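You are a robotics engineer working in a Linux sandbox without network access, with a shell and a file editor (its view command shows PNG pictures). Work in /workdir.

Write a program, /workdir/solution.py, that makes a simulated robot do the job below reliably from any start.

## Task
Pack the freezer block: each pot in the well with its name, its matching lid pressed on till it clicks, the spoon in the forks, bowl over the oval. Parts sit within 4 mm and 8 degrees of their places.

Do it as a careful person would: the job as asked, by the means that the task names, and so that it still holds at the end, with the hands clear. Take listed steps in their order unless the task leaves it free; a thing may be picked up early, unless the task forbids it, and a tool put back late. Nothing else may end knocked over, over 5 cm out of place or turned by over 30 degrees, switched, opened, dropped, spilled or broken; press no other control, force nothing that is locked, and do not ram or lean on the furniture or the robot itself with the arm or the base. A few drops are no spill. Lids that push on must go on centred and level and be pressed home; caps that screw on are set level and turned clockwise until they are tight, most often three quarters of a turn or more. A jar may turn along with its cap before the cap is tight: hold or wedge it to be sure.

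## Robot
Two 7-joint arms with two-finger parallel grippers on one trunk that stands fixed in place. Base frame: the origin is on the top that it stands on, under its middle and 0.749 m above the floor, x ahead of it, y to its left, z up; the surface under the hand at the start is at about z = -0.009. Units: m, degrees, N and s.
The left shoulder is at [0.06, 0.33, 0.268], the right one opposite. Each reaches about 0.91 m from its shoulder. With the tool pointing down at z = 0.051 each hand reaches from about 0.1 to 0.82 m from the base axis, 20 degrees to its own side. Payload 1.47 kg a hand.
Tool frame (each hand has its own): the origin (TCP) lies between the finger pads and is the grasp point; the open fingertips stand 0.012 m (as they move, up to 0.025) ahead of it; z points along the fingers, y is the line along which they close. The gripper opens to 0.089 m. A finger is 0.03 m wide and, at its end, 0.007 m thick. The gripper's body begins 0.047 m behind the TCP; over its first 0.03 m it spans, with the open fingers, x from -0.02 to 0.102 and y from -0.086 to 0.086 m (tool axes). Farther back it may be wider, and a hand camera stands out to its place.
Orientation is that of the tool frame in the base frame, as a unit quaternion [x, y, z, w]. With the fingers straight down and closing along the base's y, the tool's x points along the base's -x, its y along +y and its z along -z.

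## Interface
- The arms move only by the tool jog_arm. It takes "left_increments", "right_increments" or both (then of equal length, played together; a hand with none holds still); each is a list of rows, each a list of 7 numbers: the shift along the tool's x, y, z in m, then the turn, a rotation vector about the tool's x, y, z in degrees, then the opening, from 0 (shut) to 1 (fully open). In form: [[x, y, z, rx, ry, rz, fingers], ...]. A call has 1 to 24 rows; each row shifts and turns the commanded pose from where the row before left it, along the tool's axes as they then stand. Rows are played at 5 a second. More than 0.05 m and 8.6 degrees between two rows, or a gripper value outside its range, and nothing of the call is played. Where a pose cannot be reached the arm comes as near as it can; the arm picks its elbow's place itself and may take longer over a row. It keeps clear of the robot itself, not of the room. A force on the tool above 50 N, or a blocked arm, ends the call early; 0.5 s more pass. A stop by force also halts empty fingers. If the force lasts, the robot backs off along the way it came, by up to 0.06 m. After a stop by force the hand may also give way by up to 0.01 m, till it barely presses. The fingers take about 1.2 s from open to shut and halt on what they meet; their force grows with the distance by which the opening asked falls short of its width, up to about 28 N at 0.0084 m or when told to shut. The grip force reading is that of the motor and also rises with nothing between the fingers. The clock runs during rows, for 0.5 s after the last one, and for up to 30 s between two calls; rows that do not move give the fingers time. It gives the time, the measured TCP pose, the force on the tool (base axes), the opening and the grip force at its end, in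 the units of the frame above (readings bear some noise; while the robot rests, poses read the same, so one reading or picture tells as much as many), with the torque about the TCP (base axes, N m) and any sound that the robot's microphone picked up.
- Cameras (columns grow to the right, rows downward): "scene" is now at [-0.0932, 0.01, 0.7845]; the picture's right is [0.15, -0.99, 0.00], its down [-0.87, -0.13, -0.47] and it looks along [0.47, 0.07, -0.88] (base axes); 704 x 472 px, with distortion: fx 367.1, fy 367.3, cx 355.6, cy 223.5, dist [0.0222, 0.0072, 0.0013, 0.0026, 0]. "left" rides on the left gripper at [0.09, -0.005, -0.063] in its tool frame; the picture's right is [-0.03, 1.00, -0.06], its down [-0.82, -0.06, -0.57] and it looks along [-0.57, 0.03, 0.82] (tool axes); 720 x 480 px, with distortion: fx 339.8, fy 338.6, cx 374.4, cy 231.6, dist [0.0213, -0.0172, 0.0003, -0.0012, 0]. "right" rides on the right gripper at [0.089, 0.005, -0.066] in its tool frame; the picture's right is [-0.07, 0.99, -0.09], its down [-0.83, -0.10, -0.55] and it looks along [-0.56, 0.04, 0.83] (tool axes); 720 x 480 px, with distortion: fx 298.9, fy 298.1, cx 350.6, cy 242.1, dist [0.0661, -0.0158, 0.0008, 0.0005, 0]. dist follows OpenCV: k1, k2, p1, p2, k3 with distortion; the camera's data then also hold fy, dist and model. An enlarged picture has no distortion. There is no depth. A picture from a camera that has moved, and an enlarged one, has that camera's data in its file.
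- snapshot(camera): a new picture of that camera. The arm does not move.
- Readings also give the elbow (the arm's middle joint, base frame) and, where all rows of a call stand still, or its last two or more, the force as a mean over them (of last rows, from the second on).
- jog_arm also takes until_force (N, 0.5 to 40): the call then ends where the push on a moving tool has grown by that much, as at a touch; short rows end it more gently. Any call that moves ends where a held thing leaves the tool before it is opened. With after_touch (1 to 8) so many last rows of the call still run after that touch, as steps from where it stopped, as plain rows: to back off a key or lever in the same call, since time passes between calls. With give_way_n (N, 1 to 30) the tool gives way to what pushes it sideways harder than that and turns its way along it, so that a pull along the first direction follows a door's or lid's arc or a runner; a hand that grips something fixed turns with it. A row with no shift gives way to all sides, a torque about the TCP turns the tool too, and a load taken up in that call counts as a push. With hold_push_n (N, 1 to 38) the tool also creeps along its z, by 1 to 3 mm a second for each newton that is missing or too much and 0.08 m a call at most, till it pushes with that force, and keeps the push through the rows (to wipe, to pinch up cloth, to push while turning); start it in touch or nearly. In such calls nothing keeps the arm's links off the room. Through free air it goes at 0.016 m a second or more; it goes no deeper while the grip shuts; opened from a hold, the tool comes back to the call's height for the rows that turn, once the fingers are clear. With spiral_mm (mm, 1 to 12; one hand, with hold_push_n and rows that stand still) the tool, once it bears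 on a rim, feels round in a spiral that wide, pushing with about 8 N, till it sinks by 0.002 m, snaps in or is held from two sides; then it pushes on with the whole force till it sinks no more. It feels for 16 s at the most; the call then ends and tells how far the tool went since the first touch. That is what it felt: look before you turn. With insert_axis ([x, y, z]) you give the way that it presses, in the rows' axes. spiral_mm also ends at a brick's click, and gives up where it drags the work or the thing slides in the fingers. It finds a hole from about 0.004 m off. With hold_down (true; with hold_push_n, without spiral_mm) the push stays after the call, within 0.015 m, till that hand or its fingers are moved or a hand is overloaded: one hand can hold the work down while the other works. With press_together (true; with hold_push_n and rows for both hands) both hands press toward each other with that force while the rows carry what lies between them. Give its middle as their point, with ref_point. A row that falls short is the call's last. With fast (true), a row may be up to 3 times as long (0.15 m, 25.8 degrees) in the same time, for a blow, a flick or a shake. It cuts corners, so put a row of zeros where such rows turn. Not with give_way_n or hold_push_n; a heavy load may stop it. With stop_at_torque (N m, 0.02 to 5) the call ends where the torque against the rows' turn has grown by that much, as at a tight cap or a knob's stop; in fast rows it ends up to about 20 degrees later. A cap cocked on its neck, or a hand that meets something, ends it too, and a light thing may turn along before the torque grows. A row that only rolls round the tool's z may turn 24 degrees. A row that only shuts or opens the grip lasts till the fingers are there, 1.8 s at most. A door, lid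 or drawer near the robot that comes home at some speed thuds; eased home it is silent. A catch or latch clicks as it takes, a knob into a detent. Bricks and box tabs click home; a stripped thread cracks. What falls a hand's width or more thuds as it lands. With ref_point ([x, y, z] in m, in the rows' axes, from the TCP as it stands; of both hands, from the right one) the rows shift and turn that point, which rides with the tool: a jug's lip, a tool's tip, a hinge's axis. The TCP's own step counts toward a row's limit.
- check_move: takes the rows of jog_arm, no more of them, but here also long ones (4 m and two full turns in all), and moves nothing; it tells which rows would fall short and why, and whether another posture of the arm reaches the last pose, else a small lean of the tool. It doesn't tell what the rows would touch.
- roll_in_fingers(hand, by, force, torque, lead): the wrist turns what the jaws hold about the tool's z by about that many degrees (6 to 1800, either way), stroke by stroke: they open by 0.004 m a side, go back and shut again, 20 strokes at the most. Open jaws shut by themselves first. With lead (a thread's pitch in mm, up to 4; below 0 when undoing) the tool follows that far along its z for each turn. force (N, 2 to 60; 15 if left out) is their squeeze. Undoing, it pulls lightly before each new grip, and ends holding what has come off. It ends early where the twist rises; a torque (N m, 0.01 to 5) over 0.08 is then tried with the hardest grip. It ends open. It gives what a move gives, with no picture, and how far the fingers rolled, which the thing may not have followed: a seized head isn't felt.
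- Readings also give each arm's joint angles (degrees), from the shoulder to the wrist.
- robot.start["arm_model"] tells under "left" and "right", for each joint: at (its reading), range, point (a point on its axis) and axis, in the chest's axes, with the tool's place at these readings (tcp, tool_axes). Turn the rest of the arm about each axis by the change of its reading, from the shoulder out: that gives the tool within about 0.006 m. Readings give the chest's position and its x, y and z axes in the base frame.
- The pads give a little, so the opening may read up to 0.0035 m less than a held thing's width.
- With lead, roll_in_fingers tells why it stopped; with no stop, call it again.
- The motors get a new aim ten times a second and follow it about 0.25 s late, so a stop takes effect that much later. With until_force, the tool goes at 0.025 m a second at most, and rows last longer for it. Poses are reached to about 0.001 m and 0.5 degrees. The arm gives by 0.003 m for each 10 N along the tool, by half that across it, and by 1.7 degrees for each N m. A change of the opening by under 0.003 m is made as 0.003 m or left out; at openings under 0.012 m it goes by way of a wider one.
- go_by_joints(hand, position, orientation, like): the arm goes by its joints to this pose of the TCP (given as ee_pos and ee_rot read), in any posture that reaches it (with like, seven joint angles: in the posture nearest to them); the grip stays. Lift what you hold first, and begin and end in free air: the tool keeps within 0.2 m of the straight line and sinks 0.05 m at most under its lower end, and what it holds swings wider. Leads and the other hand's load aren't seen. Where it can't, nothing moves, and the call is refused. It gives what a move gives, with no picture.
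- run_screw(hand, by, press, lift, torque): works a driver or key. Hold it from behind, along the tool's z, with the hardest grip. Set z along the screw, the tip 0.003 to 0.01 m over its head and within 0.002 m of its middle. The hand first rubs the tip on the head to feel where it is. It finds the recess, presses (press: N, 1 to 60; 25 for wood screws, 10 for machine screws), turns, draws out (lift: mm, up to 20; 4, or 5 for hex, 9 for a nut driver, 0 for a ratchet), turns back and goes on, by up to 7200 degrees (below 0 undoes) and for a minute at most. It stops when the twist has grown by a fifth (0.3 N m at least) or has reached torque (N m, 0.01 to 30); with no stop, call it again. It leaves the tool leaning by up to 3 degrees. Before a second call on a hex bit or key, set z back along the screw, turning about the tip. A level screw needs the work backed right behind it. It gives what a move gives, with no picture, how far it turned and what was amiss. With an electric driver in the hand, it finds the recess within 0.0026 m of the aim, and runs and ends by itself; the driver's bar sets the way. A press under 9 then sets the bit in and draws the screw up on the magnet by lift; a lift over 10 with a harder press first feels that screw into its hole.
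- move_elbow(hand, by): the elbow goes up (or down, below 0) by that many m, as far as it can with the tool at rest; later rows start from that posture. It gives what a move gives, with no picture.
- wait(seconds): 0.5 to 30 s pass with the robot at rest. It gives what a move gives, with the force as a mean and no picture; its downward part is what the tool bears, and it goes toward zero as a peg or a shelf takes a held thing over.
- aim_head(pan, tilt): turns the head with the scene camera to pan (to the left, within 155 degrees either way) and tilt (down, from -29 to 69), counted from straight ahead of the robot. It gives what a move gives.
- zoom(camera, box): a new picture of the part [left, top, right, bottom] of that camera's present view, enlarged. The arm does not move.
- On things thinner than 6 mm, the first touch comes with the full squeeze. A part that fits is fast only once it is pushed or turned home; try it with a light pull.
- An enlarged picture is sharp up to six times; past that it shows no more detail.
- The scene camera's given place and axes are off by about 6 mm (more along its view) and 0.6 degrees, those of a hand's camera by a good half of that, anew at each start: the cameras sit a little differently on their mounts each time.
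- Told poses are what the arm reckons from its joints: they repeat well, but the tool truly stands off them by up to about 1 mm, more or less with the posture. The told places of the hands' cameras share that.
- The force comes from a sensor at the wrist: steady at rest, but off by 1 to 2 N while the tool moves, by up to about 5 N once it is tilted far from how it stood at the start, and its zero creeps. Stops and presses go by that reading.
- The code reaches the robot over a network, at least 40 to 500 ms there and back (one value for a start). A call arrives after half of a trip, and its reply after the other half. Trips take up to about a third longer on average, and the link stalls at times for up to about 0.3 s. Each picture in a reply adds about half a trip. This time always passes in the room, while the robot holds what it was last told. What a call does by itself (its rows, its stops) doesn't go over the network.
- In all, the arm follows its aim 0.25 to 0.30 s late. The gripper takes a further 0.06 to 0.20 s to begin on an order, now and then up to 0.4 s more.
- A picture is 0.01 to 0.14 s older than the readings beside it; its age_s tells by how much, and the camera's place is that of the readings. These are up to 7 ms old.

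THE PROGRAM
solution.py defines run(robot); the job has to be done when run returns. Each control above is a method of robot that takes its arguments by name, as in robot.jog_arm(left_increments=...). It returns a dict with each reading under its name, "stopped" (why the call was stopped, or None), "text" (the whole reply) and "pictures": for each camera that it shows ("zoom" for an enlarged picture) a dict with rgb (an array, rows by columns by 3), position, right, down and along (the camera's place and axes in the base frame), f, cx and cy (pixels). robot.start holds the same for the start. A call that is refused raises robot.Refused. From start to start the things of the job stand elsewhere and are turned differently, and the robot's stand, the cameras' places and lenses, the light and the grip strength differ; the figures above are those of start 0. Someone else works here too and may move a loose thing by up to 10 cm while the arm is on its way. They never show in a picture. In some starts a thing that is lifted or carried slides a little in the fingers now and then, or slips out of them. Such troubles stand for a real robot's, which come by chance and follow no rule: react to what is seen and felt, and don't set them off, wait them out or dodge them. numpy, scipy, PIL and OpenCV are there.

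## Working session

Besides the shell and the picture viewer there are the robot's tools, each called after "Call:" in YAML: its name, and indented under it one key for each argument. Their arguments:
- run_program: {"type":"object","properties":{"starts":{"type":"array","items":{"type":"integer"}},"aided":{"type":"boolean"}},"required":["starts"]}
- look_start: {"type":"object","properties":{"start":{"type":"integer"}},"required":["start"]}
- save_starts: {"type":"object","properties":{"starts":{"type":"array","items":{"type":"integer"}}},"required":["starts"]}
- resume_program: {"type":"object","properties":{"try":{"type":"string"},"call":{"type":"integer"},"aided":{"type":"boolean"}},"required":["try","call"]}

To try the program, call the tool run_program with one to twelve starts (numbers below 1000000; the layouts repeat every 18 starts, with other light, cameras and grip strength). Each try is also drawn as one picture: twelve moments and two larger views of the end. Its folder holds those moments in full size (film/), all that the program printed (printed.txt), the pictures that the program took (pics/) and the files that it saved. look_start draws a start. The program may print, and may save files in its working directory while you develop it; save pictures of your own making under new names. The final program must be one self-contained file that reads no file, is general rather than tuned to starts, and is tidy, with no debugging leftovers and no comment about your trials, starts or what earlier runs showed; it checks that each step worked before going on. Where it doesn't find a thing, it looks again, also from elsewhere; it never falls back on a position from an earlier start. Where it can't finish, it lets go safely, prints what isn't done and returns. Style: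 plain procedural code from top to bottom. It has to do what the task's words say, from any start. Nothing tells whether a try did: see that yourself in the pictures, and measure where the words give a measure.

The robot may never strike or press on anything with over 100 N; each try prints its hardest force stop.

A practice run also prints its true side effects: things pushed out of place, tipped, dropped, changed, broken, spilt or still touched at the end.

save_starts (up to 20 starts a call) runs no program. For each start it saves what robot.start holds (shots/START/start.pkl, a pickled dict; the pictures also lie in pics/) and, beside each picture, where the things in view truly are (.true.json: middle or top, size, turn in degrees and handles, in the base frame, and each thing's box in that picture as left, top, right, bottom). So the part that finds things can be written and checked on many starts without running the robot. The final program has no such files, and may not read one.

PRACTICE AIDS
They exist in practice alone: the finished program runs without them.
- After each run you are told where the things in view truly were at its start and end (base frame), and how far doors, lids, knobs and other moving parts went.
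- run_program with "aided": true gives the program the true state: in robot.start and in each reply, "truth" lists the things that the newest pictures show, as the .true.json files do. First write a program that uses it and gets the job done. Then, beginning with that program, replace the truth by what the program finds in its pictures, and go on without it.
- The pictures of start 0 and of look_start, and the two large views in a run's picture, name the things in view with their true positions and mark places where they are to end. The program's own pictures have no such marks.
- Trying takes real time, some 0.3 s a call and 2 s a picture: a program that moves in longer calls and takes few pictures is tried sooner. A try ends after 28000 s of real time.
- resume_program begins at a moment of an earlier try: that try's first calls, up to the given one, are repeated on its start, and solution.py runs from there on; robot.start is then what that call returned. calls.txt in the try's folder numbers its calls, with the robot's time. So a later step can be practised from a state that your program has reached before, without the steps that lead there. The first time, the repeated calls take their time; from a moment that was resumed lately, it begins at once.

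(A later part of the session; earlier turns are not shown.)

Call:
run_program:
  starts: [1,3,8]
  aided: true

```text
start 1: the program ran to its end; ended at 921 s after 493 calls; force stops 0; side effects: none; picture: runs/020_start1/film.png
truly, at the start (base frame, m): freezer block middle [0.35, 0.057, 0.017], turned -90.0 degrees; carrot pot middle [0.531, 0.15, 0.021], turned -57.0 degrees; pea pot middle [0.171, 0.152, 0.021], turned 120.0 degrees; beetroot pot middle [0.457, 0.235, 0.021], turned 14.0 degrees; pumpkin pot middle [0.297, 0.341, 0.021], turned -150.0 degrees; tomato pot middle [0.258, 0.427, 0.021], turned -138.0 degrees; lentil pot middle [0.486, 0.376, 0.021], turned 124.0 degrees; weaning spoon middle [0.322, -0.217, 0.006], turned 84.0 degrees; orange pot lid middle [0.256, -0.122, 0.005], turned 152.0 degrees; green pot lid middle [0.545, -0.341, 0.005], turned 140.0 degrees; purple pot lid middle [0.466, -0.136, 0.005], turned -162.0 degrees; yellow pot lid middle [0.137, 0.023, 0.005], turned 157.0 degrees; red pot lid middle [0.245, -0.215, 0.005], turned -87.0 degrees; brown pot lid middle [0.597, 0.006, 0.005], turned 140.0 degrees
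truly, at the end (base frame, m): freezer block middle [0.347, 0.057, 0.017], turned -90.0 degrees; carrot pot middle [0.531, 0.15, 0.021], turned -57.0 degrees; pea pot middle [0.406, 0.056, 0.029], turned -91.0 degrees; beetroot pot middle [0.457, 0.235, 0.021], turned 14.0 degrees; pumpkin pot middle [0.297, 0.341, 0.021], turned -150.0 degrees; tomato pot middle [0.327, 0.057, 0.029], turned 70.0 degrees; lentil pot middle [0.486, 0.376, 0.021], turned 124.0 degrees; weaning spoon middle [0.268, 0.058, 0.029], turned -90.0 degrees; orange pot lid middle [0.257, -0.123, 0.005], turned 152.0 degrees; green pot lid middle [0.406, 0.056, 0.051], turned 174.0 degrees; purple pot lid middle [0.466, -0.136, 0.005], turned -162.0 degrees; yellow pot lid middle [0.137, 0.023, 0.005], turned 157.0 degrees; red pot lid middle [0.245, -0.215, 0.005], turned -87.0 degrees; brown pot lid middle [0.597, 0.006, 0.005], turned 140.0 degrees
Not done: carrot pot, beetroot pot, pumpkin pot, lentil pot, carrot lid, beetroot lid, pumpkin lid, tomato lid, lentil lid
calls 493 cpu 112

start 3: the program ran to its end; ended at 973 s after 600 calls; force stops 0; side effects: none; picture: runs/020_start3/film.png
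truly, at the start (base frame, m): freezer block middle [0.32, 0.098, 0.012], turned -86.0 degrees; carrot pot middle [0.111, 0.171, 0.017], turned 40.0 degrees; pea pot middle [0.252, 0.492, 0.017], turned -69.0 degrees; beetroot pot middle [0.298, 0.412, 0.017], turned 90.0 degrees; pumpkin pot middle [0.531, 0.325, 0.017], turned 14.0 degrees; tomato pot middle [0.211, 0.29, 0.017], turned 107.0 degrees; lentil pot middle [0.526, 0.171, 0.017], turned 162.0 degrees; weaning spoon middle [0.284, -0.321, 0.0], turned -91.0 degrees; orange pot lid middle [0.118, -0.07, -0.001], turned -155.0 degrees; green pot lid middle [0.393, -0.128, -0.001], turned 98.0 degrees; purple pot lid middle [0.469, 0.069, -0.001], turned -18.0 degrees; yellow pot lid middle [0.451, -0.261, -0.001], turned -45.0 degrees; red pot lid middle [0.613, -0.146, -0.001], turned 67.0 degrees; brown pot lid middle [0.57, 0.032, -0.001], turned -100.0 degrees
truly, at the end (base frame, m): freezer block middle [0.32, 0.098, 0.012], turned -86.0 degrees; carrot pot middle [0.111, 0.171, 0.017], turned 40.0 degrees; pea pot middle [0.384, 0.102, 0.025], turned 102.0 degrees; beetroot pot middle [0.298, 0.412, 0.017], turned 90.0 degrees; pumpkin pot middle [0.531, 0.325, 0.017], turned 14.0 degrees; tomato pot middle [0.299, 0.097, 0.025], turned -56.0 degrees; lentil pot middle [0.526, 0.171, 0.017], turned 162.0 degrees; weaning spoon middle [0.234, 0.092, 0.025], turned -86.0 degrees; orange pot lid middle [0.118, -0.07, -0.001], turned -155.0 degrees; green pot lid middle [0.384, 0.102, 0.049], turned 132.0 degrees; purple pot lid middle [0.469, 0.069, -0.001], turned -18.0 degrees; yellow pot lid middle [0.451, -0.261, -0.001], turned -45.0 degrees; red pot lid middle [0.613, -0.146, -0.001],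 turned 67.0 degrees; brown pot lid middle [0.57, 0.032, -0.001], turned -100.0 degrees
Not done: carrot pot, beetroot pot, pumpkin pot, lentil pot, carrot lid, beetroot lid, pumpkin lid, tomato lid, lentil lid
calls 600 cpu 151

start 8: the program ran to its end; ended at 732 s after 480 calls; force stops 0; side effects: none; picture: runs/020_start8/film.png
truly, at the start (base frame, m): freezer block middle [0.338, 0.263, 0.012], turned -82.0 degrees; pea pot middle [0.153, 0.255, 0.016], turned -19.0 degrees; beetroot pot middle [0.497, 0.378, 0.016], turned -85.0 degrees; pumpkin pot middle [0.357, 0.604, 0.016], turned 79.0 degrees; tomato pot middle [0.552, 0.264, 0.016], turned -104.0 degrees; lentil pot middle [0.549, 0.497, 0.016], turned 71.0 degrees; weaning spoon middle [0.506, -0.142, 0.0], turned 117.0 degrees; orange pot lid middle [0.172, -0.074, -0.002], turned -150.0 degrees; green pot lid middle [0.278, 0.009, -0.002], turned -158.0 degrees; purple pot lid middle [0.516, 0.072, -0.002], turned 172.0 degrees; yellow pot lid middle [0.103, 0.037, -0.002], turned 3.0 degrees; red pot lid middle [0.512, 0.208, -0.002], turned -36.0 degrees; brown pot lid middle [0.485, -0.001, -0.002], turned -39.0 degrees; desk calendar middle [0.629, 0.739, 0.056], turned -37.0 degrees
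truly, at the end (base frame, m): freezer block middle [0.338, 0.263, 0.012], turned -82.0 degrees; carrot pot middle [0.099, 0.507, 0.016], turned 79.0 degrees; pea pot middle [0.404, 0.271, 0.025], turned 66.0 degrees; beetroot pot middle [0.497, 0.378, 0.016], turned -85.0 degrees; pumpkin pot middle [0.357, 0.604, 0.016], turned 79.0 degrees; tomato pot middle [0.318, 0.26, 0.025], turned -117.0 degrees; lentil pot middle [0.549, 0.497, 0.016], turned 71.0 degrees; weaning spoon middle [0.358, 0.036, 0.003], turned -83.0 degrees; orange pot lid middle [0.172, -0.074, -0.002], turned -150.0 degrees; green pot lid middle [0.404, 0.271, 0.049], turned -93.0 degrees; purple pot lid middle [0.516, 0.072, -0.002], turned 172.0 degrees; yellow pot lid middle [0.103, 0.037, -0.002], turned 3.0 degrees; red pot lid middle [0.512, 0.208, -0.002], turned -36.0 degrees; brown pot lid middle [0.485, -0.001, -0.002], turned -39.0 degrees
Traceback (most recent call last):
  File "solution.py", line 1591, in run
    try: _run(robot)
         ~~~~^^^^^^^
  File "solution.py", line 1500, in run
    pack_all(w)
    ~~~~~~~~^^^
  File "solution.py", line 1476, in pack_all
    thing.packed = pack(w, thing)
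                   ~~~~^^^^^^^^^^
  File "solution.py", line 1610, in pack
    if name_of(t) in _CHEAT: _flip(t); return _pack(w,t)
                             ~~~~~^^^
  File "solution.py", line 1601, in _flip
    def _flip(t): t.pose=t.pose@pose(turn=(180,0,0))
                         ~~~~~~^~~~~~~~~~~~~~~~~~~~~
ValueError: matmul: Input operand 0 does not have enough dimensions (has 0, gufunc core with signature (n?,k),(k,m?)->(n?,m?) requires 1)

calls 480 cpu 104
```

```bash
cd /workdir && ls && wc -l p1.py p2.py p3.py && cat mk.sh lg.sh x10.py
```

```text
a.txt
ba.py
ba0.pkl
cam.py
col.pkl
col.py
dev.py
dev_add.py
ed.py
el.py
ik.py
lg.sh
m2.py
mk.sh
mont.py
p1.py
p1_old.py
p2.py
p2_old.py
p3.py
p3_old.py
pics
prog.py
q.py
rp.py
runs
shots
sn.py
solution.py
start0
t1.py
t2.py
t3.py
t4.py
t5.py
t6.py
t7.py
tr.py
v
w0.pkl
x1.py
x10.py
x2.py
x3.py
x4.py
x5.py
x6.py
x7.py
x8.py
x9.py
xlib.py
  685 p1.py
  421 p2.py
  404 p3.py
 1510 total
#!/bin/bash
cd /workdir; cat p1.py p2.py p3.py > prog.py; cat prog.py "$@" > solution.py
#!/bin/bash
# lg.sh run from to : compact log between call numbers
awk -v a=${2:-0} -v b=${3:-99999} '$1>=a && $1<=b' runs/$1/log.txt | sed -E "s/ F\[[^]]*\]//; s/\{'until_force': ([0-9]+)/{uf\1/; s/'give_way_n': 2/gw/; s/, /,/g; s/  +/ /g; s/ J\[[^]]*\]//" | cut -c1-${W:-170}


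_CHEAT={'pea pot':180,'tomato pot':85,'pea lid':180,'spoon':150}
_fa=find_again
def _flip(t): t.pose=t.pose@pose(turn=(180,0,0))
def find_again(w,t):
    r=_fa(w,t); n=name_of(t)
    if r and n in _CHEAT:
        if _T[_tname(t)]['tilt']>=_CHEAT[n]-5 or t.regrips>3: del _CHEAT[n]; _say('SPOILT',_where(t)); t.regrips=0
        else: _flip(t)
    return r
_pack=pack
def pack(w,t):
    if name_of(t) in _CHEAT: _flip(t); return _pack(w,t)
    return False
```

```bash
cd /workdir && cat p1.py
```

```text
"""Pack the freezer block: pots into their wells, lids pressed on, the spoon into the forks.

Poses are 4 x 4 matrices in the base frame. A tool pose has a heading (where its camera side
points) and a lean about the closing axis. Part sizes are nominal and are multiplied by the scale
that is measured on the block. `w` holds the robot and all that is known about the scene.
"""
from functools import partial
from itertools import chain, islice, product
from types import SimpleNamespace

import cv2
import numpy as np
from numpy.linalg import inv, norm
from scipy import ndimage
from scipy.optimize import least_squares, linear_sum_assignment
from scipy.sparse import coo_matrix
from scipy.sparse.csgraph import dijkstra
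from scipy.spatial.transform import Rotation

MM = 0.001


# ---------------------------------------------------------------------------------- geometry

def pose(point=(0, 0, 0), turn=(0, 0, 0)):
    matrix = np.eye(4)
    matrix[:3, :3] = cv2.Rodrigues(np.radians(np.array(turn, float)))[0]
    matrix[:3, 3] = point
    return matrix


def tool_pose(point, heading, lean=0):
    return pose(point, (0, 0, heading)) @ pose(turn=(180, 0, 0)) @ pose(turn=(0, lean, 0))


def apply(matrix, points):
    return np.asarray(points) @ matrix[:3, :3].T + matrix[:3, 3]


def raised(matrix, by):
    return pose((0, 0, by)) @ matrix


def turn_between(first, second):
    return Rotation.from_matrix(first[:3, :3].T @ second[:3, :3]).as_rotvec(degrees=True)


def gap_between(first, second):
    return norm(first[:3, 3] - second[:3, 3])


def tilt_of(matrix):
    return np.degrees(np.arccos(np.clip(matrix[2, 2], -1, 1)))


def azimuth(vector):
    return np.degrees(np.arctan2(vector[1], vector[0]))


def direction(degrees):
    return np.stack([np.cos(np.radians(degrees)), np.sin(np.radians(degrees))], -1)


def unit(vector):
    return vector / (norm(vector) + 1e-12)


def angle_about(axis, first, second):
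    return azimuth((first @ second, np.linalg.det([axis, first, second])))


def wrap(degrees):
    return (degrees + 180) % 360 - 180


def lathe(*profile):
    """Points of a round piece from (radius, height) pairs in mm."""
    circle = direction(np.arange(0, 360, 10))
    return np.vstack([np.c_[circle * r, np.full(len(circle), z)] for r, z in profile]) * MM


def box(xs, ys, zs):
    """All points with these coordinates in mm."""
    return np.array(list(product(xs, ys, zs)), float) * MM


# ------------------------------------------------------------------- the parts and the robot

FOODS = {"orange": "carrot", "green": "pea", "purple": "beetroot",
         "yellow": "pumpkin", "red": "tomato", "brown": "lentil"}
# A colour is a complex number: its angle is the hue, its length the saturation.
PRIMARIES = np.exp(2j * np.pi / 3 * np.arange(3))
COLOURS = {name: saturation * np.exp(1j * np.radians(hue)) for name, hue, saturation in (
    ("red", 4, 0.38), ("orange", 25, 0.36), ("brown", 22, 0.21), ("yellow", 46, 0.31),
    ("green", 115, 0.22), ("purple", -88, 0.17), ("pink", -13, 0.16), ("teal", 188, 0.2))}

# A part is a list of convex pieces about its middle, each with its paint.
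SHAPES = {
    "pot": [(lathe((22, -23), (23, -22), (23, -4)), "colour"),
            (lathe((23.1, -4), (23.1, 11)), "label"),
            (lathe((23, 11), (24.9, 13.5), (24.9, 15.5), (22.4, 23)), "colour")],
    "lid": [(lathe((26, -6), (26, 4.5), (25.5, 5.6), (24.5, 6)), "colour")],
    "spoon": [(lathe((7, -6.5), (10.5, -3.5), (12, 1)) * (4 / 3, 1, 1) - (54 * MM, 0, 0), "colour"),
              (box((-39, -20), (-3.3, 3.3), (-3.5, 1.5)), "colour"),
              (np.vstack([box((-20, 70), (-4, 4), (-4, 4)), box((-17, 67), (-7, 7), (-4, 4)),
                          box((-17, 67), (-4, 4), (-7, 7))]), "white")]}
GRIP_WIDTH = {"pot": 50 * MM, "lid": 52 * MM, "spoon": 14 * MM}
GRIP_POINT = {"pot": np.array([0, 0, 14.5 * MM]), "lid": np.zeros(3),
              "spoon": np.array([25 * MM, 0, 0])}
BOWL, LID_HALF = np.array([-54 * MM, 0, 0]), 6 * MM
# Tilts at which a part that is being turned over may be let go.
PART_TURNS = {"pot": (12, 25, 90), "lid": (20, 45, 62), "spoon": (30, 120)}
# Misfits up to which an outline is clearly, or just about, that of the part.
CLEAR_FIT, LOOSE_FIT = 0.25, 0.45

# The block's frame lies on its top, in the middle of the six wells.
WELLS = box((0, -80, 80), (-41, 41), (0,))
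RING_MIDDLE, RING_EDGE = 27.7 * MM, 29.45 * MM
BLOCK_HEIGHT = 24 * MM
BLOCK_TOP = box((-120, 120), (-124, 82), (0,))
FORKS = [box((-10, 0), (-117, -93), (13,)), box((50, 60), (-117, -93), (13,)),
         box((-75, -72), (-114, -96), (13,)), box((72, 75), (-114, -96), (13,))]
CRADLE = np.array([0, -105, 0]) * MM
SEAT_HEIGHT = {"pot": 7 * MM, "lid": 30.2 * MM, "spoon": 7 * MM}
SEAT_DEPTH = {"pot": 16 * MM, "lid": 6 * MM, "spoon": 13 * MM}
SEAT_SLACK = {"pot": 3 * MM, "lid": 2.5 * MM, "spoon": 3 * MM}

SHOULDERS = {"left": np.array([0.06, 0.33, 0.268]), "right": np.array([0.06, -0.33, 0.268])}
SIDE, OTHER = {"left": 1, "right": -1}, {"left": "right", "right": "left"}
UPPER_ARM, FOREARM, WRIST_OFFSET, WRIST = 0.2977, 0.3512, 0.076, np.array([0, 0, -0.247])
UPPER_ARM_CRANK, FOREARM_CRANK, ARM_RADIUS = 10.16, 12.75, 0.085
CAMERA, CAMERA_AXIS = np.array([0.09, 0, -0.064]), np.array([-0.47, 0, 0.88])
HEAD_POLE = np.linspace((-0.01, 0, 0.1), (-0.16, 0, 0.75), 12)
HAND_BODY = [box((20, 108), (-25, 25), (-47, -90)), box((-38, 38), (-55, 55), (-80, -130)),
             lathe((48, -150), (55, -247))]
# The foot, plate and pole of the head's stand, then the plate, column and plugs of each arm.
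ROBOT_FEET = [lathe((56, 70)), box((-80, 74), (-26, 26), (107,)), box((-40, 15), (-18, 18), (300,))]
ROBOT_FEET += [points + shoulder * (1, 1, 0) for shoulder in SHOULDERS.values() for points in (
    box((-95, 78), (-66, 66), (5,)), lathe((65, 20)), lathe((52, 300)),
    box((-100, 0), (-35, 35), (70,)))]

FULL_WIDTH, PRESS_WIDTH, PLAY, SQUEEZE = 0.0887, 0.014, 0.012, 0.014
LEANS = (0, -10, 10, -20, 20, -27, 32, 45, 60, 70)
HOVER, CARRY_GAP, TALL, OVERHANG = 0.16, 0.014, 0.09, 0.03
ROWS = 24
MAP_CORNER, MAP_SIZE, CELL = np.array([-0.3, -0.9]), (620, 900), 2 * MM
EDGE_BINS = np.linspace(0, 1.2, 121)


def tip_length(width):
    """How far the fingertips stand ahead of the TCP; the fingers swing on 55 mm links."""
    return np.sqrt(0.055 ** 2 - (width / 2 - 0.0092) ** 2) - 0.0298


def gripper_pieces(width):
    """Convex pieces of the fingers, the knuckles and the palm, in the tool's frame."""
    inner, tip = width / 2 / MM, tip_length(width) / MM
    finger = [np.vstack([box((-16, 16), (inner, inner + 7), (tip, tip - 42)),
                         box((-9, 9), (inner + 12.5,), (tip - 7, tip - 42))]),
              np.vstack([box((-12, 12), (inner, inner + 13), (tip - 40,)),
                         box((-12, 12), (inner * 0.6, inner * 0.75 + 50), (tip - 66, tip - 76))])]
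    palm = box((-20, 20), (-48, 48), (-47, -77))
    return finger + [piece * (1, -1, 1) for piece in finger] + [palm]


def map_points(height):
    """The middles of the cells of a map of the table, at this height."""
    flat = np.moveaxis(np.indices(MAP_SIZE), 0, -1) * CELL + MAP_CORNER
    return np.dstack([flat, np.full(MAP_SIZE, height)])


def cells_of(points):
    cells = np.rint((points[:, :2] - MAP_CORNER) / CELL).astype(int)
    return tuple(np.clip(cells, 0, np.subtract(MAP_SIZE, 1)).T)


def pieces_of(w, thing, place=None):
    place = thing.pose if place is None else place
    return [apply(place, points * w.scale) for points, _ in SHAPES[thing.kind]]


def seat_of(w, thing):
    """The pose in which the thing is to end."""
    point = CRADLE if thing.kind == "spoon" else w.wells[thing.colour]
    return w.block @ pose((point + (0, 0, SEAT_HEIGHT[thing.kind])) * w.scale)


def located(w):
    return [thing for thing in w.things if thing.pose is not None]


# ---------------------------------------------------------------------------------- pictures

def call(w, name, **arguments):
    reply = getattr(w.robot, name)(**arguments)
    if "left_ee_pos" in reply:
        w.reading = reply
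    if w.current and any(sound in str(reply.get("heard")) for sound in ("snap", "click")):
        w.current.clicked = True
    w.blockages += "blocked" in str(reply.get("stopped"))
    return reply


def measured(w, hand):
    turn = Rotation.from_quat(w.reading[hand + "_ee_rot"]).as_rotvec(degrees=True)
    return pose(w.reading[hand + "_ee_pos"], turn)


def project(view, points):
    local = (np.asarray(points) - view.pose[:3, 3]) @ view.pose[:3, :3]
    return local[..., :2] / np.maximum(local[..., 2:], 0.01) * view.focal + view.centre


def back_project(view, pixels, height):
    """The points at this height that the pixels show."""
    flat = (np.asarray(pixels) - view.centre) / view.focal
    rays = flat @ view.pose[:3, :2].T + view.pose[:3, 2]
    return view.pose[:3, 3] + rays * (height - view.pose[2, 3]) / np.minimum(rays[..., 2:], -0.01)


def sample(image, pixels, border=0):
    pixels = np.clip(pixels, -9, 9999).astype(np.float32)
    return cv2.remap(image, pixels, None, cv2.INTER_LINEAR, borderValue=border)


def fill(image, pixels, value=1.0):
    outline = cv2.convexHull(np.round(np.clip(pixels, -9999, 9999)).astype(np.int32))
    cv2.fillConvexPoly(image, outline, float(value))


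def blurred(image, sigma):
    return cv2.GaussianBlur(image, (0, 0), sigma)


def grown(image, radius):
    size = 2 * int(round(radius)) + 1
    return cv2.dilate(image, cv2.getStructuringElement(cv2.MORPH_ELLIPSE, (size, size)))


def silhouette(view, pieces, margin):
    """Where the pieces show in the picture, widened by the margin."""
    image = np.zeros(view.rgb.shape[:2], np.float32)
    spread = np.vstack([np.eye(3), -np.eye(3)]) * margin
    for points in pieces:
        fill(image, project(view, (points[:, None] + spread).reshape(-1, 3)))
    return image


def chroma_of(rgb):
    return rgb @ PRIMARIES / (rgb.sum(-1) + 20)


def median_colour(chroma):
    return np.median(chroma.real) + 1j * np.median(chroma.imag)


def resembles(chroma, tint):
    return (abs(chroma) > 0.09) & (abs(chroma - tint) < 0.04 + abs(tint) / 4)


def colour_cost(seen, name):
    ratio = seen / COLOURS[name] + 1e-6
    return (np.angle(ratio, deg=True) / 9) ** 2 + (np.log(abs(ratio)) / 0.25) ** 2


def make_view(w, camera, picture):
    """A white-balanced pinhole picture, with a mask of what the gripper hides."""
    axes = Rotation.from_matrix(np.array([picture[k] for k in ("right", "down", "along")]).T)
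    told = pose(picture["position"], axes.as_rotvec(degrees=True))
    focal = np.array([picture["f"], picture.get("fy", picture["f"])])
    centre = np.array([picture["cx"], picture["cy"]]) - 0.5
    matrix = np.array([[focal[0], 0, centre[0]], [0, focal[1], centre[1]], [0, 0, 1]])
    distortion = np.array(picture.get("dist", np.zeros(5)), float)
    rgb = blurred(np.float32(picture["rgb"]), 0.7)
    some = rgb[::4, ::4].reshape(-1, 3)
    grey = some[(abs(chroma_of(some)) < 0.09) & (some.min(1) > 20) & (some.max(1) < 245)]
    if len(grey):
        rgb /= np.median(grey / grey.mean(1, keepdims=True), 0)
    view = SimpleNamespace(camera=camera, told=told, pose=told @ w.mount[camera], focal=focal,
                           centre=centre, rgb=cv2.undistort(rgb, matrix, distortion))
    view.hidden = np.float32(cv2.undistort(np.ones_like(rgb[..., 0]), matrix, distortion) < 0.99)
    if camera in SHOULDERS:
        tool, pieces = measured(w, camera), gripper_pieces(w.reading[camera + "_width"])
        gripper = silhouette(view, [apply(tool, points) for points in pieces], 0.8 * MM)
        view.hidden = np.maximum(view.hidden, gripper)
    return view


def look(w, camera):
    return make_view(w, camera, call(w, "snapshot", camera=camera)["pictures"][camera])


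def look_closer(w, view, point, radius):
    """An enlarged picture of what lies within the radius of a point."""
    size = np.array(view.rgb.shape[1::-1])
    share = 2 * radius * view.focal[1] / apply(inv(view.pose), point)[2] / size[1]
    half = size * np.clip(share, 1 / 6, 0.9) / 2
    middle = np.clip(project(view, point), half, size - half)
    corners = [int(value) for value in (*(middle - half), *(middle + half))]
    reply = call(w, "zoom", camera=view.camera, box=corners)
    return make_view(w, view.camera, reply["pictures"]["zoom"])


# ------------------------------------------------------------------------- finding the block

def search_block(view, near):
    """The pose and scale at which a white top with six coloured rings best fits the picture."""
    height = BLOCK_HEIGHT if near is None else near[2, 3]
    yaws = np.arange(0, 360, 2) if near is None else azimuth(near[:, 0]) + np.arange(-6, 7, 2)
    rgb = sample(view.rgb * (1 - view.hidden[..., None]), project(view, map_points(height)))
    white = np.clip(rgb.mean(-1) / np.percentile(view.rgb, 97) / 0.6, 0, 1)
    colour = np.float32(np.clip(abs(chroma_of(rgb)) / 0.08, 0, 1))
    distance = norm(np.mgrid[-22:23, -22:23], axis=0) * CELL
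    inside, ring, around = (band / band.sum() for band in (
        np.exp(-((distance - radius) / 0.003) ** 2) for radius in (0.016, RING_MIDDLE, 0.038)))
    rings = cv2.filter2D(colour, -1, ring - inside - around / 2) * cv2.filter2D(white, -1, around)
    peaks = np.argwhere(rings == ndimage.maximum_filter(rings, 15))
    peaks = peaks[np.argsort(-rings[tuple(peaks.T)])[:20]]
    border = np.vstack([box((-112, 112), (-100, -20, 60), (0,)), box((-95, 95), (-116, 75), (0,))])
    marks = np.vstack([WELLS, border, 1.25 * border - 0.25 * border.mean(0)])
    best = (-np.inf, None, None)
    for yaw, scale in product(yaws, np.arange(0.88, 1.15, 0.02)):
        offsets = apply(pose(turn=(0, 0, yaw)), marks * scale)[:, :2] / CELL
        middles = (peaks[:, None] - offsets[:len(WELLS)]).reshape(-1, 2)
        wells, on, off = np.split((middles[:, None] + offsets)[..., ::-1], (len(WELLS), -len(border)), 1)
        scores = (3 * sample(rings, wells).clip(0, 0.3).mean(1)
                  + (sample(white, on) - sample(white, off)).mean(1))
        if scores.max() > best[0]:
            middle = middles[scores.argmax()] * CELL + MAP_CORNER
            best = (scores.max(), pose((*middle, height), (0, 0, yaw)), scale)
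    return best[1:]


def ring_edges(view, covered, block, scale, reach):
    """Pixels on the rings' outer edges, the well of each, and how many could have been seen."""
    spokes = np.tile(lathe((1000, 0)), (len(WELLS), 1))
    wells = np.repeat(np.arange(len(WELLS)), len(spokes) // len(WELLS))
    step, pad = 0.1 * MM, 17
    radii = RING_EDGE * scale + np.arange(-reach - pad * step, reach + pad * step, step)
    points = WELLS[wells, None] * scale + spokes[:, None] * radii[:, None]
    pixels = project(view, apply(block, points))
    rgb = ndimage.gaussian_filter1d(sample(view.rgb, pixels), 3, axis=1)
    pale, saturation, blocked = rgb.min(-1), abs(chroma_of(rgb)), sample(covered, pixels, 1) > 0
    rows = np.arange(len(wells))
    edge = np.gradient(pale, axis=1)[:, pad:-pad].argmax(1) + pad
< truncated lines 346-396 >
...def errors(x):
        w.block, w.scale = block @ pose(x[:3] * MM, (0, 0, x[3])), x[4] / 100
        for camera, offset in zip(cameras, x[5:].reshape(-1, 6)):
            w.mount[camera] = pose(offset[:3] * MM, offset[3:])
        for view, _ in sightings:
            view.pose = view.told @ w.mount[view.camera]
        rings = [ring_errors(view, edges, w.block, w.scale) for view, edges in sightings]
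        return np.r_[np.arctan(np.concatenate(rings)), 2 * x[5:] / spread]

    start = np.r_[0, 0, 0, 0, 100 * w.scale, np.zeros(len(spread))]
    errors(least_squares(errors, start).x)
    w.table = w.block[2, 3] - BLOCK_HEIGHT * w.scale
    return [seen for seen in sightings if np.median(abs(ring_errors(*seen, w.block, w.scale))) < 2]


def name_wells(w, sightings):
    """Match each food with the well whose ring has its colour."""
    wells = np.concatenate([edges.wells for _, edges in sightings])
    colours = np.concatenate([edges.colours for _, edges in sightings])
    seen = [median_colour(colours[wells == index]) for index in range(len(WELLS))]
    costs = np.nan_to_num([[colour_cost(colour, name) for colour in seen] for name in FOODS])
    w.wells = dict(zip(FOODS, WELLS[linear_sum_assignment(costs)[1]]))


# ------------------------------------------------------------------------- finding the parts

def colour_mask(rgb, tint):
    """The share of each pixel that this colour covers; at an edge it is taken in linear light."""
    ratio = chroma_of(rgb) / tint
    same_hue = np.clip((0.095 - abs(ratio.imag * tint)) / 0.03, 0, 1)
    strong = np.clip((ratio.real - 0.35) / 0.25, 0, 1) * np.clip((2.1 - ratio.real) / 0.3, 0, 1)
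    core = 1 - grown(np.float32(same_hue * strong < 0.5), 3)
    amount = (rgb ** 2.2 @ PRIMARIES / tint).real
    level = blurred(amount * core, 2.5) / (blurred(core, 2.5) + 1e-9) + 1e-9
    return same_hue * np.where(grown(core, 6) > core, np.clip(amount / level, 0, 1), strong)


def cut_patch(w, view, thing, place, margin, size):
    """A small square view of the thing: +1 where its colour shows and -1 on a white handle."""
    radius = norm(np.vstack(pieces_of(w, thing, np.eye(4))), axis=1).max() + margin
    ray = apply(inv(view.pose), place[:3, 3])
    turn = Rotation.align_vectors([ray], [(0, 0, 1)])[0].as_rotvec(degrees=True)
    patch = SimpleNamespace(pose=view.pose @ pose(turn=turn), centre=(size - 1) / 2,
                            focal=size / 2 * norm(ray) / radius)
    fine = (np.dstack(np.meshgrid(*[np.arange(3 * size)] * 2)) - 1) / 3
    rays = np.dstack([(fine - patch.centre) / patch.focal, np.ones(fine.shape[:2])])
    pixels = project(view, apply(patch.pose, rays))
    rgb = blurred(sample(view.rgb, pixels), 0.8)

    alike = [name for name in COLOURS if abs(np.angle(COLOURS[name] / thing.tint, deg=True)) < 16]
    others = [points for other in located(w) for points in pieces_of(w, other) if other is not thing
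              and (other.colour in alike or gap_between(other.pose, view.pose) < norm(ray))]
    unknown = sample(np.maximum(view.hidden, silhouette(view, others, 1.5 * MM)), pixels, 1)
    on_block = apply(inv(w.block), back_project(view, pixels, w.block[2, 3])) / w.scale
    for name in w.wells.keys() & alike:
        unknown[abs(norm(on_block - w.wells[name], axis=-1) - RING_MIDDLE) < 4 * MM] = 1

    chroma, middle = chroma_of(rgb), norm(rays[..., :2], axis=-1) * norm(ray) < radius - margin
    own = middle & (unknown == 0) & resembles(chroma, thing.tint)
    target = colour_mask(rgb, median_colour(chroma[own]) if own.any() else thing.tint)
    dark = np.zeros_like(target)
    if thing.kind == "spoon":
        bright = rgb.min(-1)
        ground = ndimage.grey_opening(np.where(unknown > 0, 255, bright), int(size * 0.05 / radius))
        block = apply(w.block, np.vstack([BLOCK_TOP, BLOCK_TOP - (0, 0, BLOCK_HEIGHT)]) * w.scale)
        dark = (1 - sample(silhouette(view, [block], 4 * MM), pixels)) * (ground < 0.5 * bright.max())
        target -= np.clip((bright / (ground + 4) - 1.5) / 0.4, 0, 1) * (abs(chroma) < 0.07) * dark
    patch.target, patch.weight, patch.dark = (
        cv2.resize(np.float32(image), (size, size), interpolation=cv2.INTER_AREA).ravel()
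        for image in (target, 1 - unknown, dark))
    patch.pixels = fine[1::3, 1::3].reshape(-1, 2)
    return patch


def render(w, patch, thing, place, softness):
    """What the patch would show with the thing at this place."""
    pieces = pieces_of(w, thing, place)
    if norm((apply(inv(w.block), place[:3, 3]) - WELLS * w.scale)[:, :2], axis=1).min() < 0.015:
        pieces = [np.maximum(points, (-9, -9, w.block[2, 3] - 2 * MM)) for points in pieces]
    image = np.zeros(len(patch.pixels))
    paints = [{"colour": 1, "label": 0, "white": -patch.dark}[p] for _, p in SHAPES[thing.kind]]
    for index in np.argsort([-norm(points.mean(0) - patch.pose[:3, 3]) for points in pieces]):
        corners = project(patch, pieces[index])
        corners = corners[cv2.convexHull(np.float32(corners), returnPoints=False).ravel()]
        normals = (np.roll(corners, -1, 0) - corners)[:, ::-1] * (1, -1)
        normals /= norm(normals, axis=1, keepdims=True) + 1e-12
        outside = (normals @ patch.pixels.T - (normals * corners).sum(1)[:, None]).max(0)
        image += (paints[index] - image) * np.clip(0.5 - outside / softness, 0, 1)
    return image


def mismatch(w, patch, thing, place):
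    return (render(w, patch, thing, place, 2) - patch.target) ** 2 @ patch.weight


def fit_pose(w, thing, views, place, freedoms, stiffness=0.02):
    """Move the thing along the freedoms (rows: mm and degrees) until its outline fits the views.

    Gives the pose and the misfit, which is the share of the thing's area that does not agree.
    """
    change = np.zeros(len(freedoms))

    def changed(x):
        twist = x @ freedoms
        return pose(place[:3, 3] + twist[:3] * MM, twist[3:]) @ pose(-place[:3, 3]) @ place

    def errors(x):
        images = [(render(w, patch, thing, changed(x), softness) - patch.target) * patch.weight
                  for patch in patches]
        return np.concatenate(images + [stiffness * x])

    for margin, size, softness in ((0.018, 32, 2.5), (0.007, 64, 1.3)):
        size += size // 2 * (thing.kind == "spoon")
        patches = [cut_patch(w, view, thing, changed(change), margin, size) for view in views]
        change = least_squares(errors, change, x_scale=4, ftol=2e-4, max_nfev=20).x
    wrong = area = 5
    for patch in patches:
        image = render(w, patch, thing, changed(change), softness)
        near = grown(abs(image).reshape(size, size), size / 12).ravel()
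        wrong += (abs(image - patch.target) * near) @ patch.weight
        area += abs(image) @ patch.weight
    return changed(change), wrong / area


SLIDING, ANY_WAY = np.eye(6)[[0, 1, 5]], np.diag([1, 1, 1, 3, 3, 3])


def fit_on_table(w, thing, view, pixel):
    """The upright pose on the table that best explains the coloured spot at this pixel."""
    heights = np.vstack(pieces_of(w, thing, np.eye(4)))[:, 2]
    middle = w.table - heights.min()
    point = (*back_project(view, pixel, middle + 0.7 * heights.max())[:2], middle)
    place = pose(point)
    if thing.kind == "spoon":
        patch = cut_patch(w, view, thing, place, 0.06, 80)
        place = min((pose(point, (0, 0, yaw)) @ pose(-BOWL * w.scale) for yaw in range(0, 360, 5)),
                    key=lambda guess: mismatch(w, patch, thing, guess))
    return fit_pose(w, thing, [view], place, SLIDING)


def chroma_inside(w, view, thing):
    return chroma_of(view.rgb[silhouette(view, pieces_of(w, thing), 0) > view.hidden])


def stray_colour(w, view, known, centres, radius):
    """A mask of the colour near the centres that the known things don't account for."""
    chroma = chroma_of(view.rgb)
    mask = (abs(chroma) > 0.1) & (abs(np.angle(chroma / COLOURS["teal"], deg=True)) > 48)
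    pieces = [points for thing in known for points in pieces_of(w, thing)]
    mask &= np.maximum(view.hidden, silhouette(view, pieces, 6 * MM)) == 0
    points = back_project(view, np.argwhere(mask)[:, ::-1], w.table)
    mask[mask] = norm((points[:, None] - centres)[..., :2], axis=-1).min(1) < radius
    return np.uint8(mask)


def take_spot(w, view, mask):
    """Take the thickest spot out of the mask and give its pixel; None if only slivers are left."""
    thickness = cv2.distanceTransform(np.pad(mask, 1), cv2.DIST_L2, 5)[1:-1, 1:-1]
    _, radius, _, pixel = cv2.minMaxLoc(thickness)
    depth = apply(inv(view.pose), back_project(view, pixel, w.table))[2]
    cv2.circle(mask, pixel, int(1.5 * radius + 1), 0, -1)
    return np.array(pixel) if radius * depth / view.focal[0] > 6 * MM and radius > 1.9 else None


def conclude(w, seen, views):
    """Give a sighting the kind that fits best, and its colour where glare dulls that least."""
    seen.kind = min(seen.fits, key=lambda kind: seen.fits[kind][1])
    seen.pose, seen.misfit = seen.fits[seen.kind]
    inside = np.concatenate([chroma_inside(w, view, seen) for view in views])
    inside = inside[(abs(inside) > 0.1) & (abs(np.angle(inside / seen.tint, deg=True)) < 20)]
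    if len(inside):
        seen.tint = median_colour(inside[abs(inside) >= np.percentile(abs(inside), 60)])


def sight_things(w, view, mask):
    """Describe each stray coloured spot: its colour, and how well each kind of part fits it."""
    sightings = []
    for _ in range(30):
        pixel = take_spot(w, view, mask)
        if pixel is None:
            break
        point = back_project(view, pixel, w.table + 0.02)
        core, around = (chroma_of(sample(view.rgb, project(view, point + lathe((r, 0)))[None]))
                        for r in (4, 60))
        tint = median_colour(core)
        if np.median(abs(around)) > 0.08 or min(colour_cost(tint, name) for name in COLOURS) > 16:
            continue
        close = look_closer(w, view, point, 0.15) if view.camera == "scene" else view
        seen = SimpleNamespace(tint=tint, fits={}, camera=view.camera, checked=False)
        for seen.kind in ("pot", "lid") + ("spoon",) * int(colour_cost(tint, "pink") < 9):
            seen.fits[seen.kind] = fit_on_table(w, seen, close, project(close, point))
        conclude(w, seen, [close])
        mask[silhouette(view, pieces_of(w, seen), 6 * MM) > 0] = 0
        sightings.append(seen)
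    return sightings


def shows(w, view, thing):
    """Whether the thing's colour is seen where the thing is believed to be."""
    chroma = chroma_inside(w, view, thing)
    return np.sum(abs(chroma - thing.tint) < 0.6 * abs(thing.tint)) > 0.12 * len(chroma)


def note_table_edges(w, view):
    """Count, for each outward direction and distance, the dark-to-light edge along that line."""
    grid = np.moveaxis(np.mgrid[-1.2:1.2:0.005, -1.2:1.2:0.005, 0:1][..., 0], 0, -1)
    pixels = project(view, grid + (0, 0, w.table))
    visible = grown(sample(view.hidden, pixels, 1), 6) == 0
    light = blurred(np.log(sample(view.rgb.mean(-1), pixels) + 5), 1.5)
    near = light[visible & (norm(grid - (0.25, 0, 0), axis=-1) < 0.3)]
    if len(near):
        slope, darkest = np.gradient(light), -grown(-light, 4)
        edge = visible & (norm(slope, axis=0) > 0.04) & (darkest < np.percentile(near, 30) + 0.6)
        points, normals = grid[edge][:, :2], azimuth(slope)[edge]
        for angle, counts in enumerate(w.edge_counts):
            distances = points[abs(wrap(normals - angle)) < 10] @ direction(angle)
            counts += np.histogram(distances, EDGE_BINS)[0]


def place_walls(w):
    """Fit the table's four edges; a wall may stand at any but the one behind the robot."""
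    on_table = [*SHOULDERS.values(), np.zeros(3)]
    on_table += [thing.pose[:3, 3] for thing in located(w) if not thing.tumbled]
    least = (direction(np.arange(360)) @ np.array(on_table)[:, :2].T).max(1, keepdims=True)
    counts = (w.edge_counts + 1) * (EDGE_BINS[:-1] > least + 0.03)
    first = counts.max(1).reshape(4, 90).sum(0).argmax()
    angles = sorted(range(first, 360, 90), key=lambda angle: abs(wrap(angle)))[:3]
    w.walls = direction(angles), EDGE_BINS[counts[angles].argmax(1)]


def overhang(w, points):
    """How far the points stand out past the edges at which there may be a wall."""
    normals, distances = w.walls
    return (points[..., :2] @ normals.T - distances).max(-1)


def note_bare_table(w, view):
    """Add to the map of where the table is known to go on, free of anything large."""
    pixels = project(view, map_points(w.table))
    visible = sample(view.hidden, pixels, 1) == 0
    if not (visible & w.bare).any():
        return
    brightness = blurred(sample(view.rgb.max(-1), pixels), 3)
    level = np.percentile(brightness[visible & w.bare], 25)
    alike = np.uint8(visible & (brightness < 1.6 * level))
    regions = ndimage.label(grown(1 - grown(1 - alike, 8), 8) | w.bare)[0]
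    joined = np.uint8(np.isin(regions, np.unique(regions[w.bare])))
    w.bare = (grown(1 - grown(joined, 22), 22) == 0) & (overhang(w, map_points(0)) < 0)


def match_things(things, sightings):
    """Pairs of a thing and the sighting that has its colour and its outline."""
    costs = np.full((len(things), len(sightings)), 40.0)
    for (row, thing), (column, seen) in product(enumerate(things), enumerate(sightings)):
        if thing.kind in seen.fits:
            misfit = seen.fits[thing.kind][1]
            outline = 30 * np.tanh(2 * misfit) + 8 * np.log(misfit / seen.misfit)
            costs[row, column] = min(40, colour_cost(seen.tint, thing.colour) + outline)
    return [(things[row], sightings[column]) for row, column in zip(*linear_sum_assignment(costs))
            if costs[row, column] < 40]


def notice_moves(w, view):
    """Give their new places to parts that have left the old ones; True if there were any."""
    gone = [thing for thing in located(w) if not thing.held and not shows(w, view, thing)]
    if not gone:
        return False
    mask = stray_colour(w, view, located(w), [thing.pose[:3, 3] for thing in gone], 0.15)
    moves = [(thing, seen) for thing, seen in match_things(gone, sight_things(w, view, mask))
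             if seen.kind == thing.kind and seen.misfit < CLEAR_FIT]
    for thing, seen in moves:
        thing.pose, thing.packed = seen.pose, False
    return bool(moves)


def follow_block(w, view):
    """Update the block's pose, and with it that of the packed parts; False if it is not seen."""
    found = refine_block(w, view, w.block, w.scale, (4, 2, 1.5))
    if found is None:
        found = spot_block(w, view)
        found = found and refine_block(w, view, found[0], w.scale, (3, 2, 1.5))
    if found is None or abs(found[0][2, 3] - w.block[2, 3]) > 0.01:
        return False
    block = found[0]
    block[:3, 3] = back_project(view, project(view, block[:3, 3]), w.block[2, 3])
    for thing in located(w):
        if thing.packed:
            thing.pose = block @ inv(w.block) @ thing.pose
    w.block = block
    return True
```

```bash
cd /workdir && sed -n 344,398p p1.py
```

```text
    rows = np.arange(len(wells))
    edge = np.gradient(pale, axis=1)[:, pad:-pad].argmax(1) + pad
    inner, outer = (rows, edge - pad), (rows, edge + pad)
    free = ~blocked[inner] & ~blocked[outer]
    good = free & (pale[outer] > 1.15 * pale[inner]) & (saturation[inner] > saturation[outer] + 0.02)
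    return SimpleNamespace(pixels=pixels[rows, edge][good], wells=wells[good], free=free.sum(),
                           colours=chroma_of(rgb[inner])[good])


def ring_errors(view, edges, block, scale):
    """How far each edge pixel lies off its ring, in mm."""
    points = apply(inv(block), back_project(view, edges.pixels, block[2, 3]))
    return (norm(points - WELLS[edges.wells] * scale, axis=1) - RING_EDGE * scale) / MM


def refine_block(w, view, block, scale, reaches):
    """The block's pose and ring edges from a first guess, or None if the rings are not there."""
    others = [points for thing in located(w) for points in pieces_of(w, thing)]
    above = [np.maximum(points, (-9, -9, block[2, 3])) for points in others]
    covered = np.maximum(view.hidden, silhouette(view, above, 1.5 * MM))
    change = np.zeros(4)

    def changed(x):
        return block @ pose(x[:3] * MM, (0, 0, x[3]))

    for reach in reaches:
        edges = ring_edges(view, covered, changed(change), scale, reach * MM)
        if len(edges.wells) < 20:
            return None
        change = least_squares(lambda x: np.r_[ring_errors(view, edges, changed(x), scale), x / 4],
                               change, loss="cauchy", f_scale=reach / 5).x
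    close = abs(ring_errors(view, edges, changed(change), scale)) < 0.8
    return (changed(change), edges) if close.sum() > max(20, 0.45 * edges.free) else None


def spot_block(w, view):
    """The block's pose, scale and ring edges in one picture, wherever it stands, or None."""
    guess, scale = search_block(view, w.block)
    found = refine_block(w, view, guess, scale, (8, 5, 3, 2, 2))
    if found is None:
        return None
    block, edges = found
    stretch = (guess[2, 3] - view.pose[2, 3]) / (block[2, 3] - view.pose[2, 3])
    block[:3, 3] = view.pose[:3, 3] + (block[:3, 3] - view.pose[:3, 3]) * stretch
    return block, scale * stretch, edges


def adjust_cameras(w, sightings):
    """Solve for the block's pose and scale and the cameras' mounts; gives the sightings that agree."""
    block, cameras = w.block, list(w.mount)
    spread = np.concatenate([np.repeat((6, 0.6) if c == "scene" else (4, 0.4), 3) for c in cameras])

    def errors(x):
        w.block, w.scale = block @ pose(x[:3] * MM, (0, 0, x[3])), x[4] / 100
        for camera, offset in zip(cameras, x[5:].reshape(-1, 6)):
```

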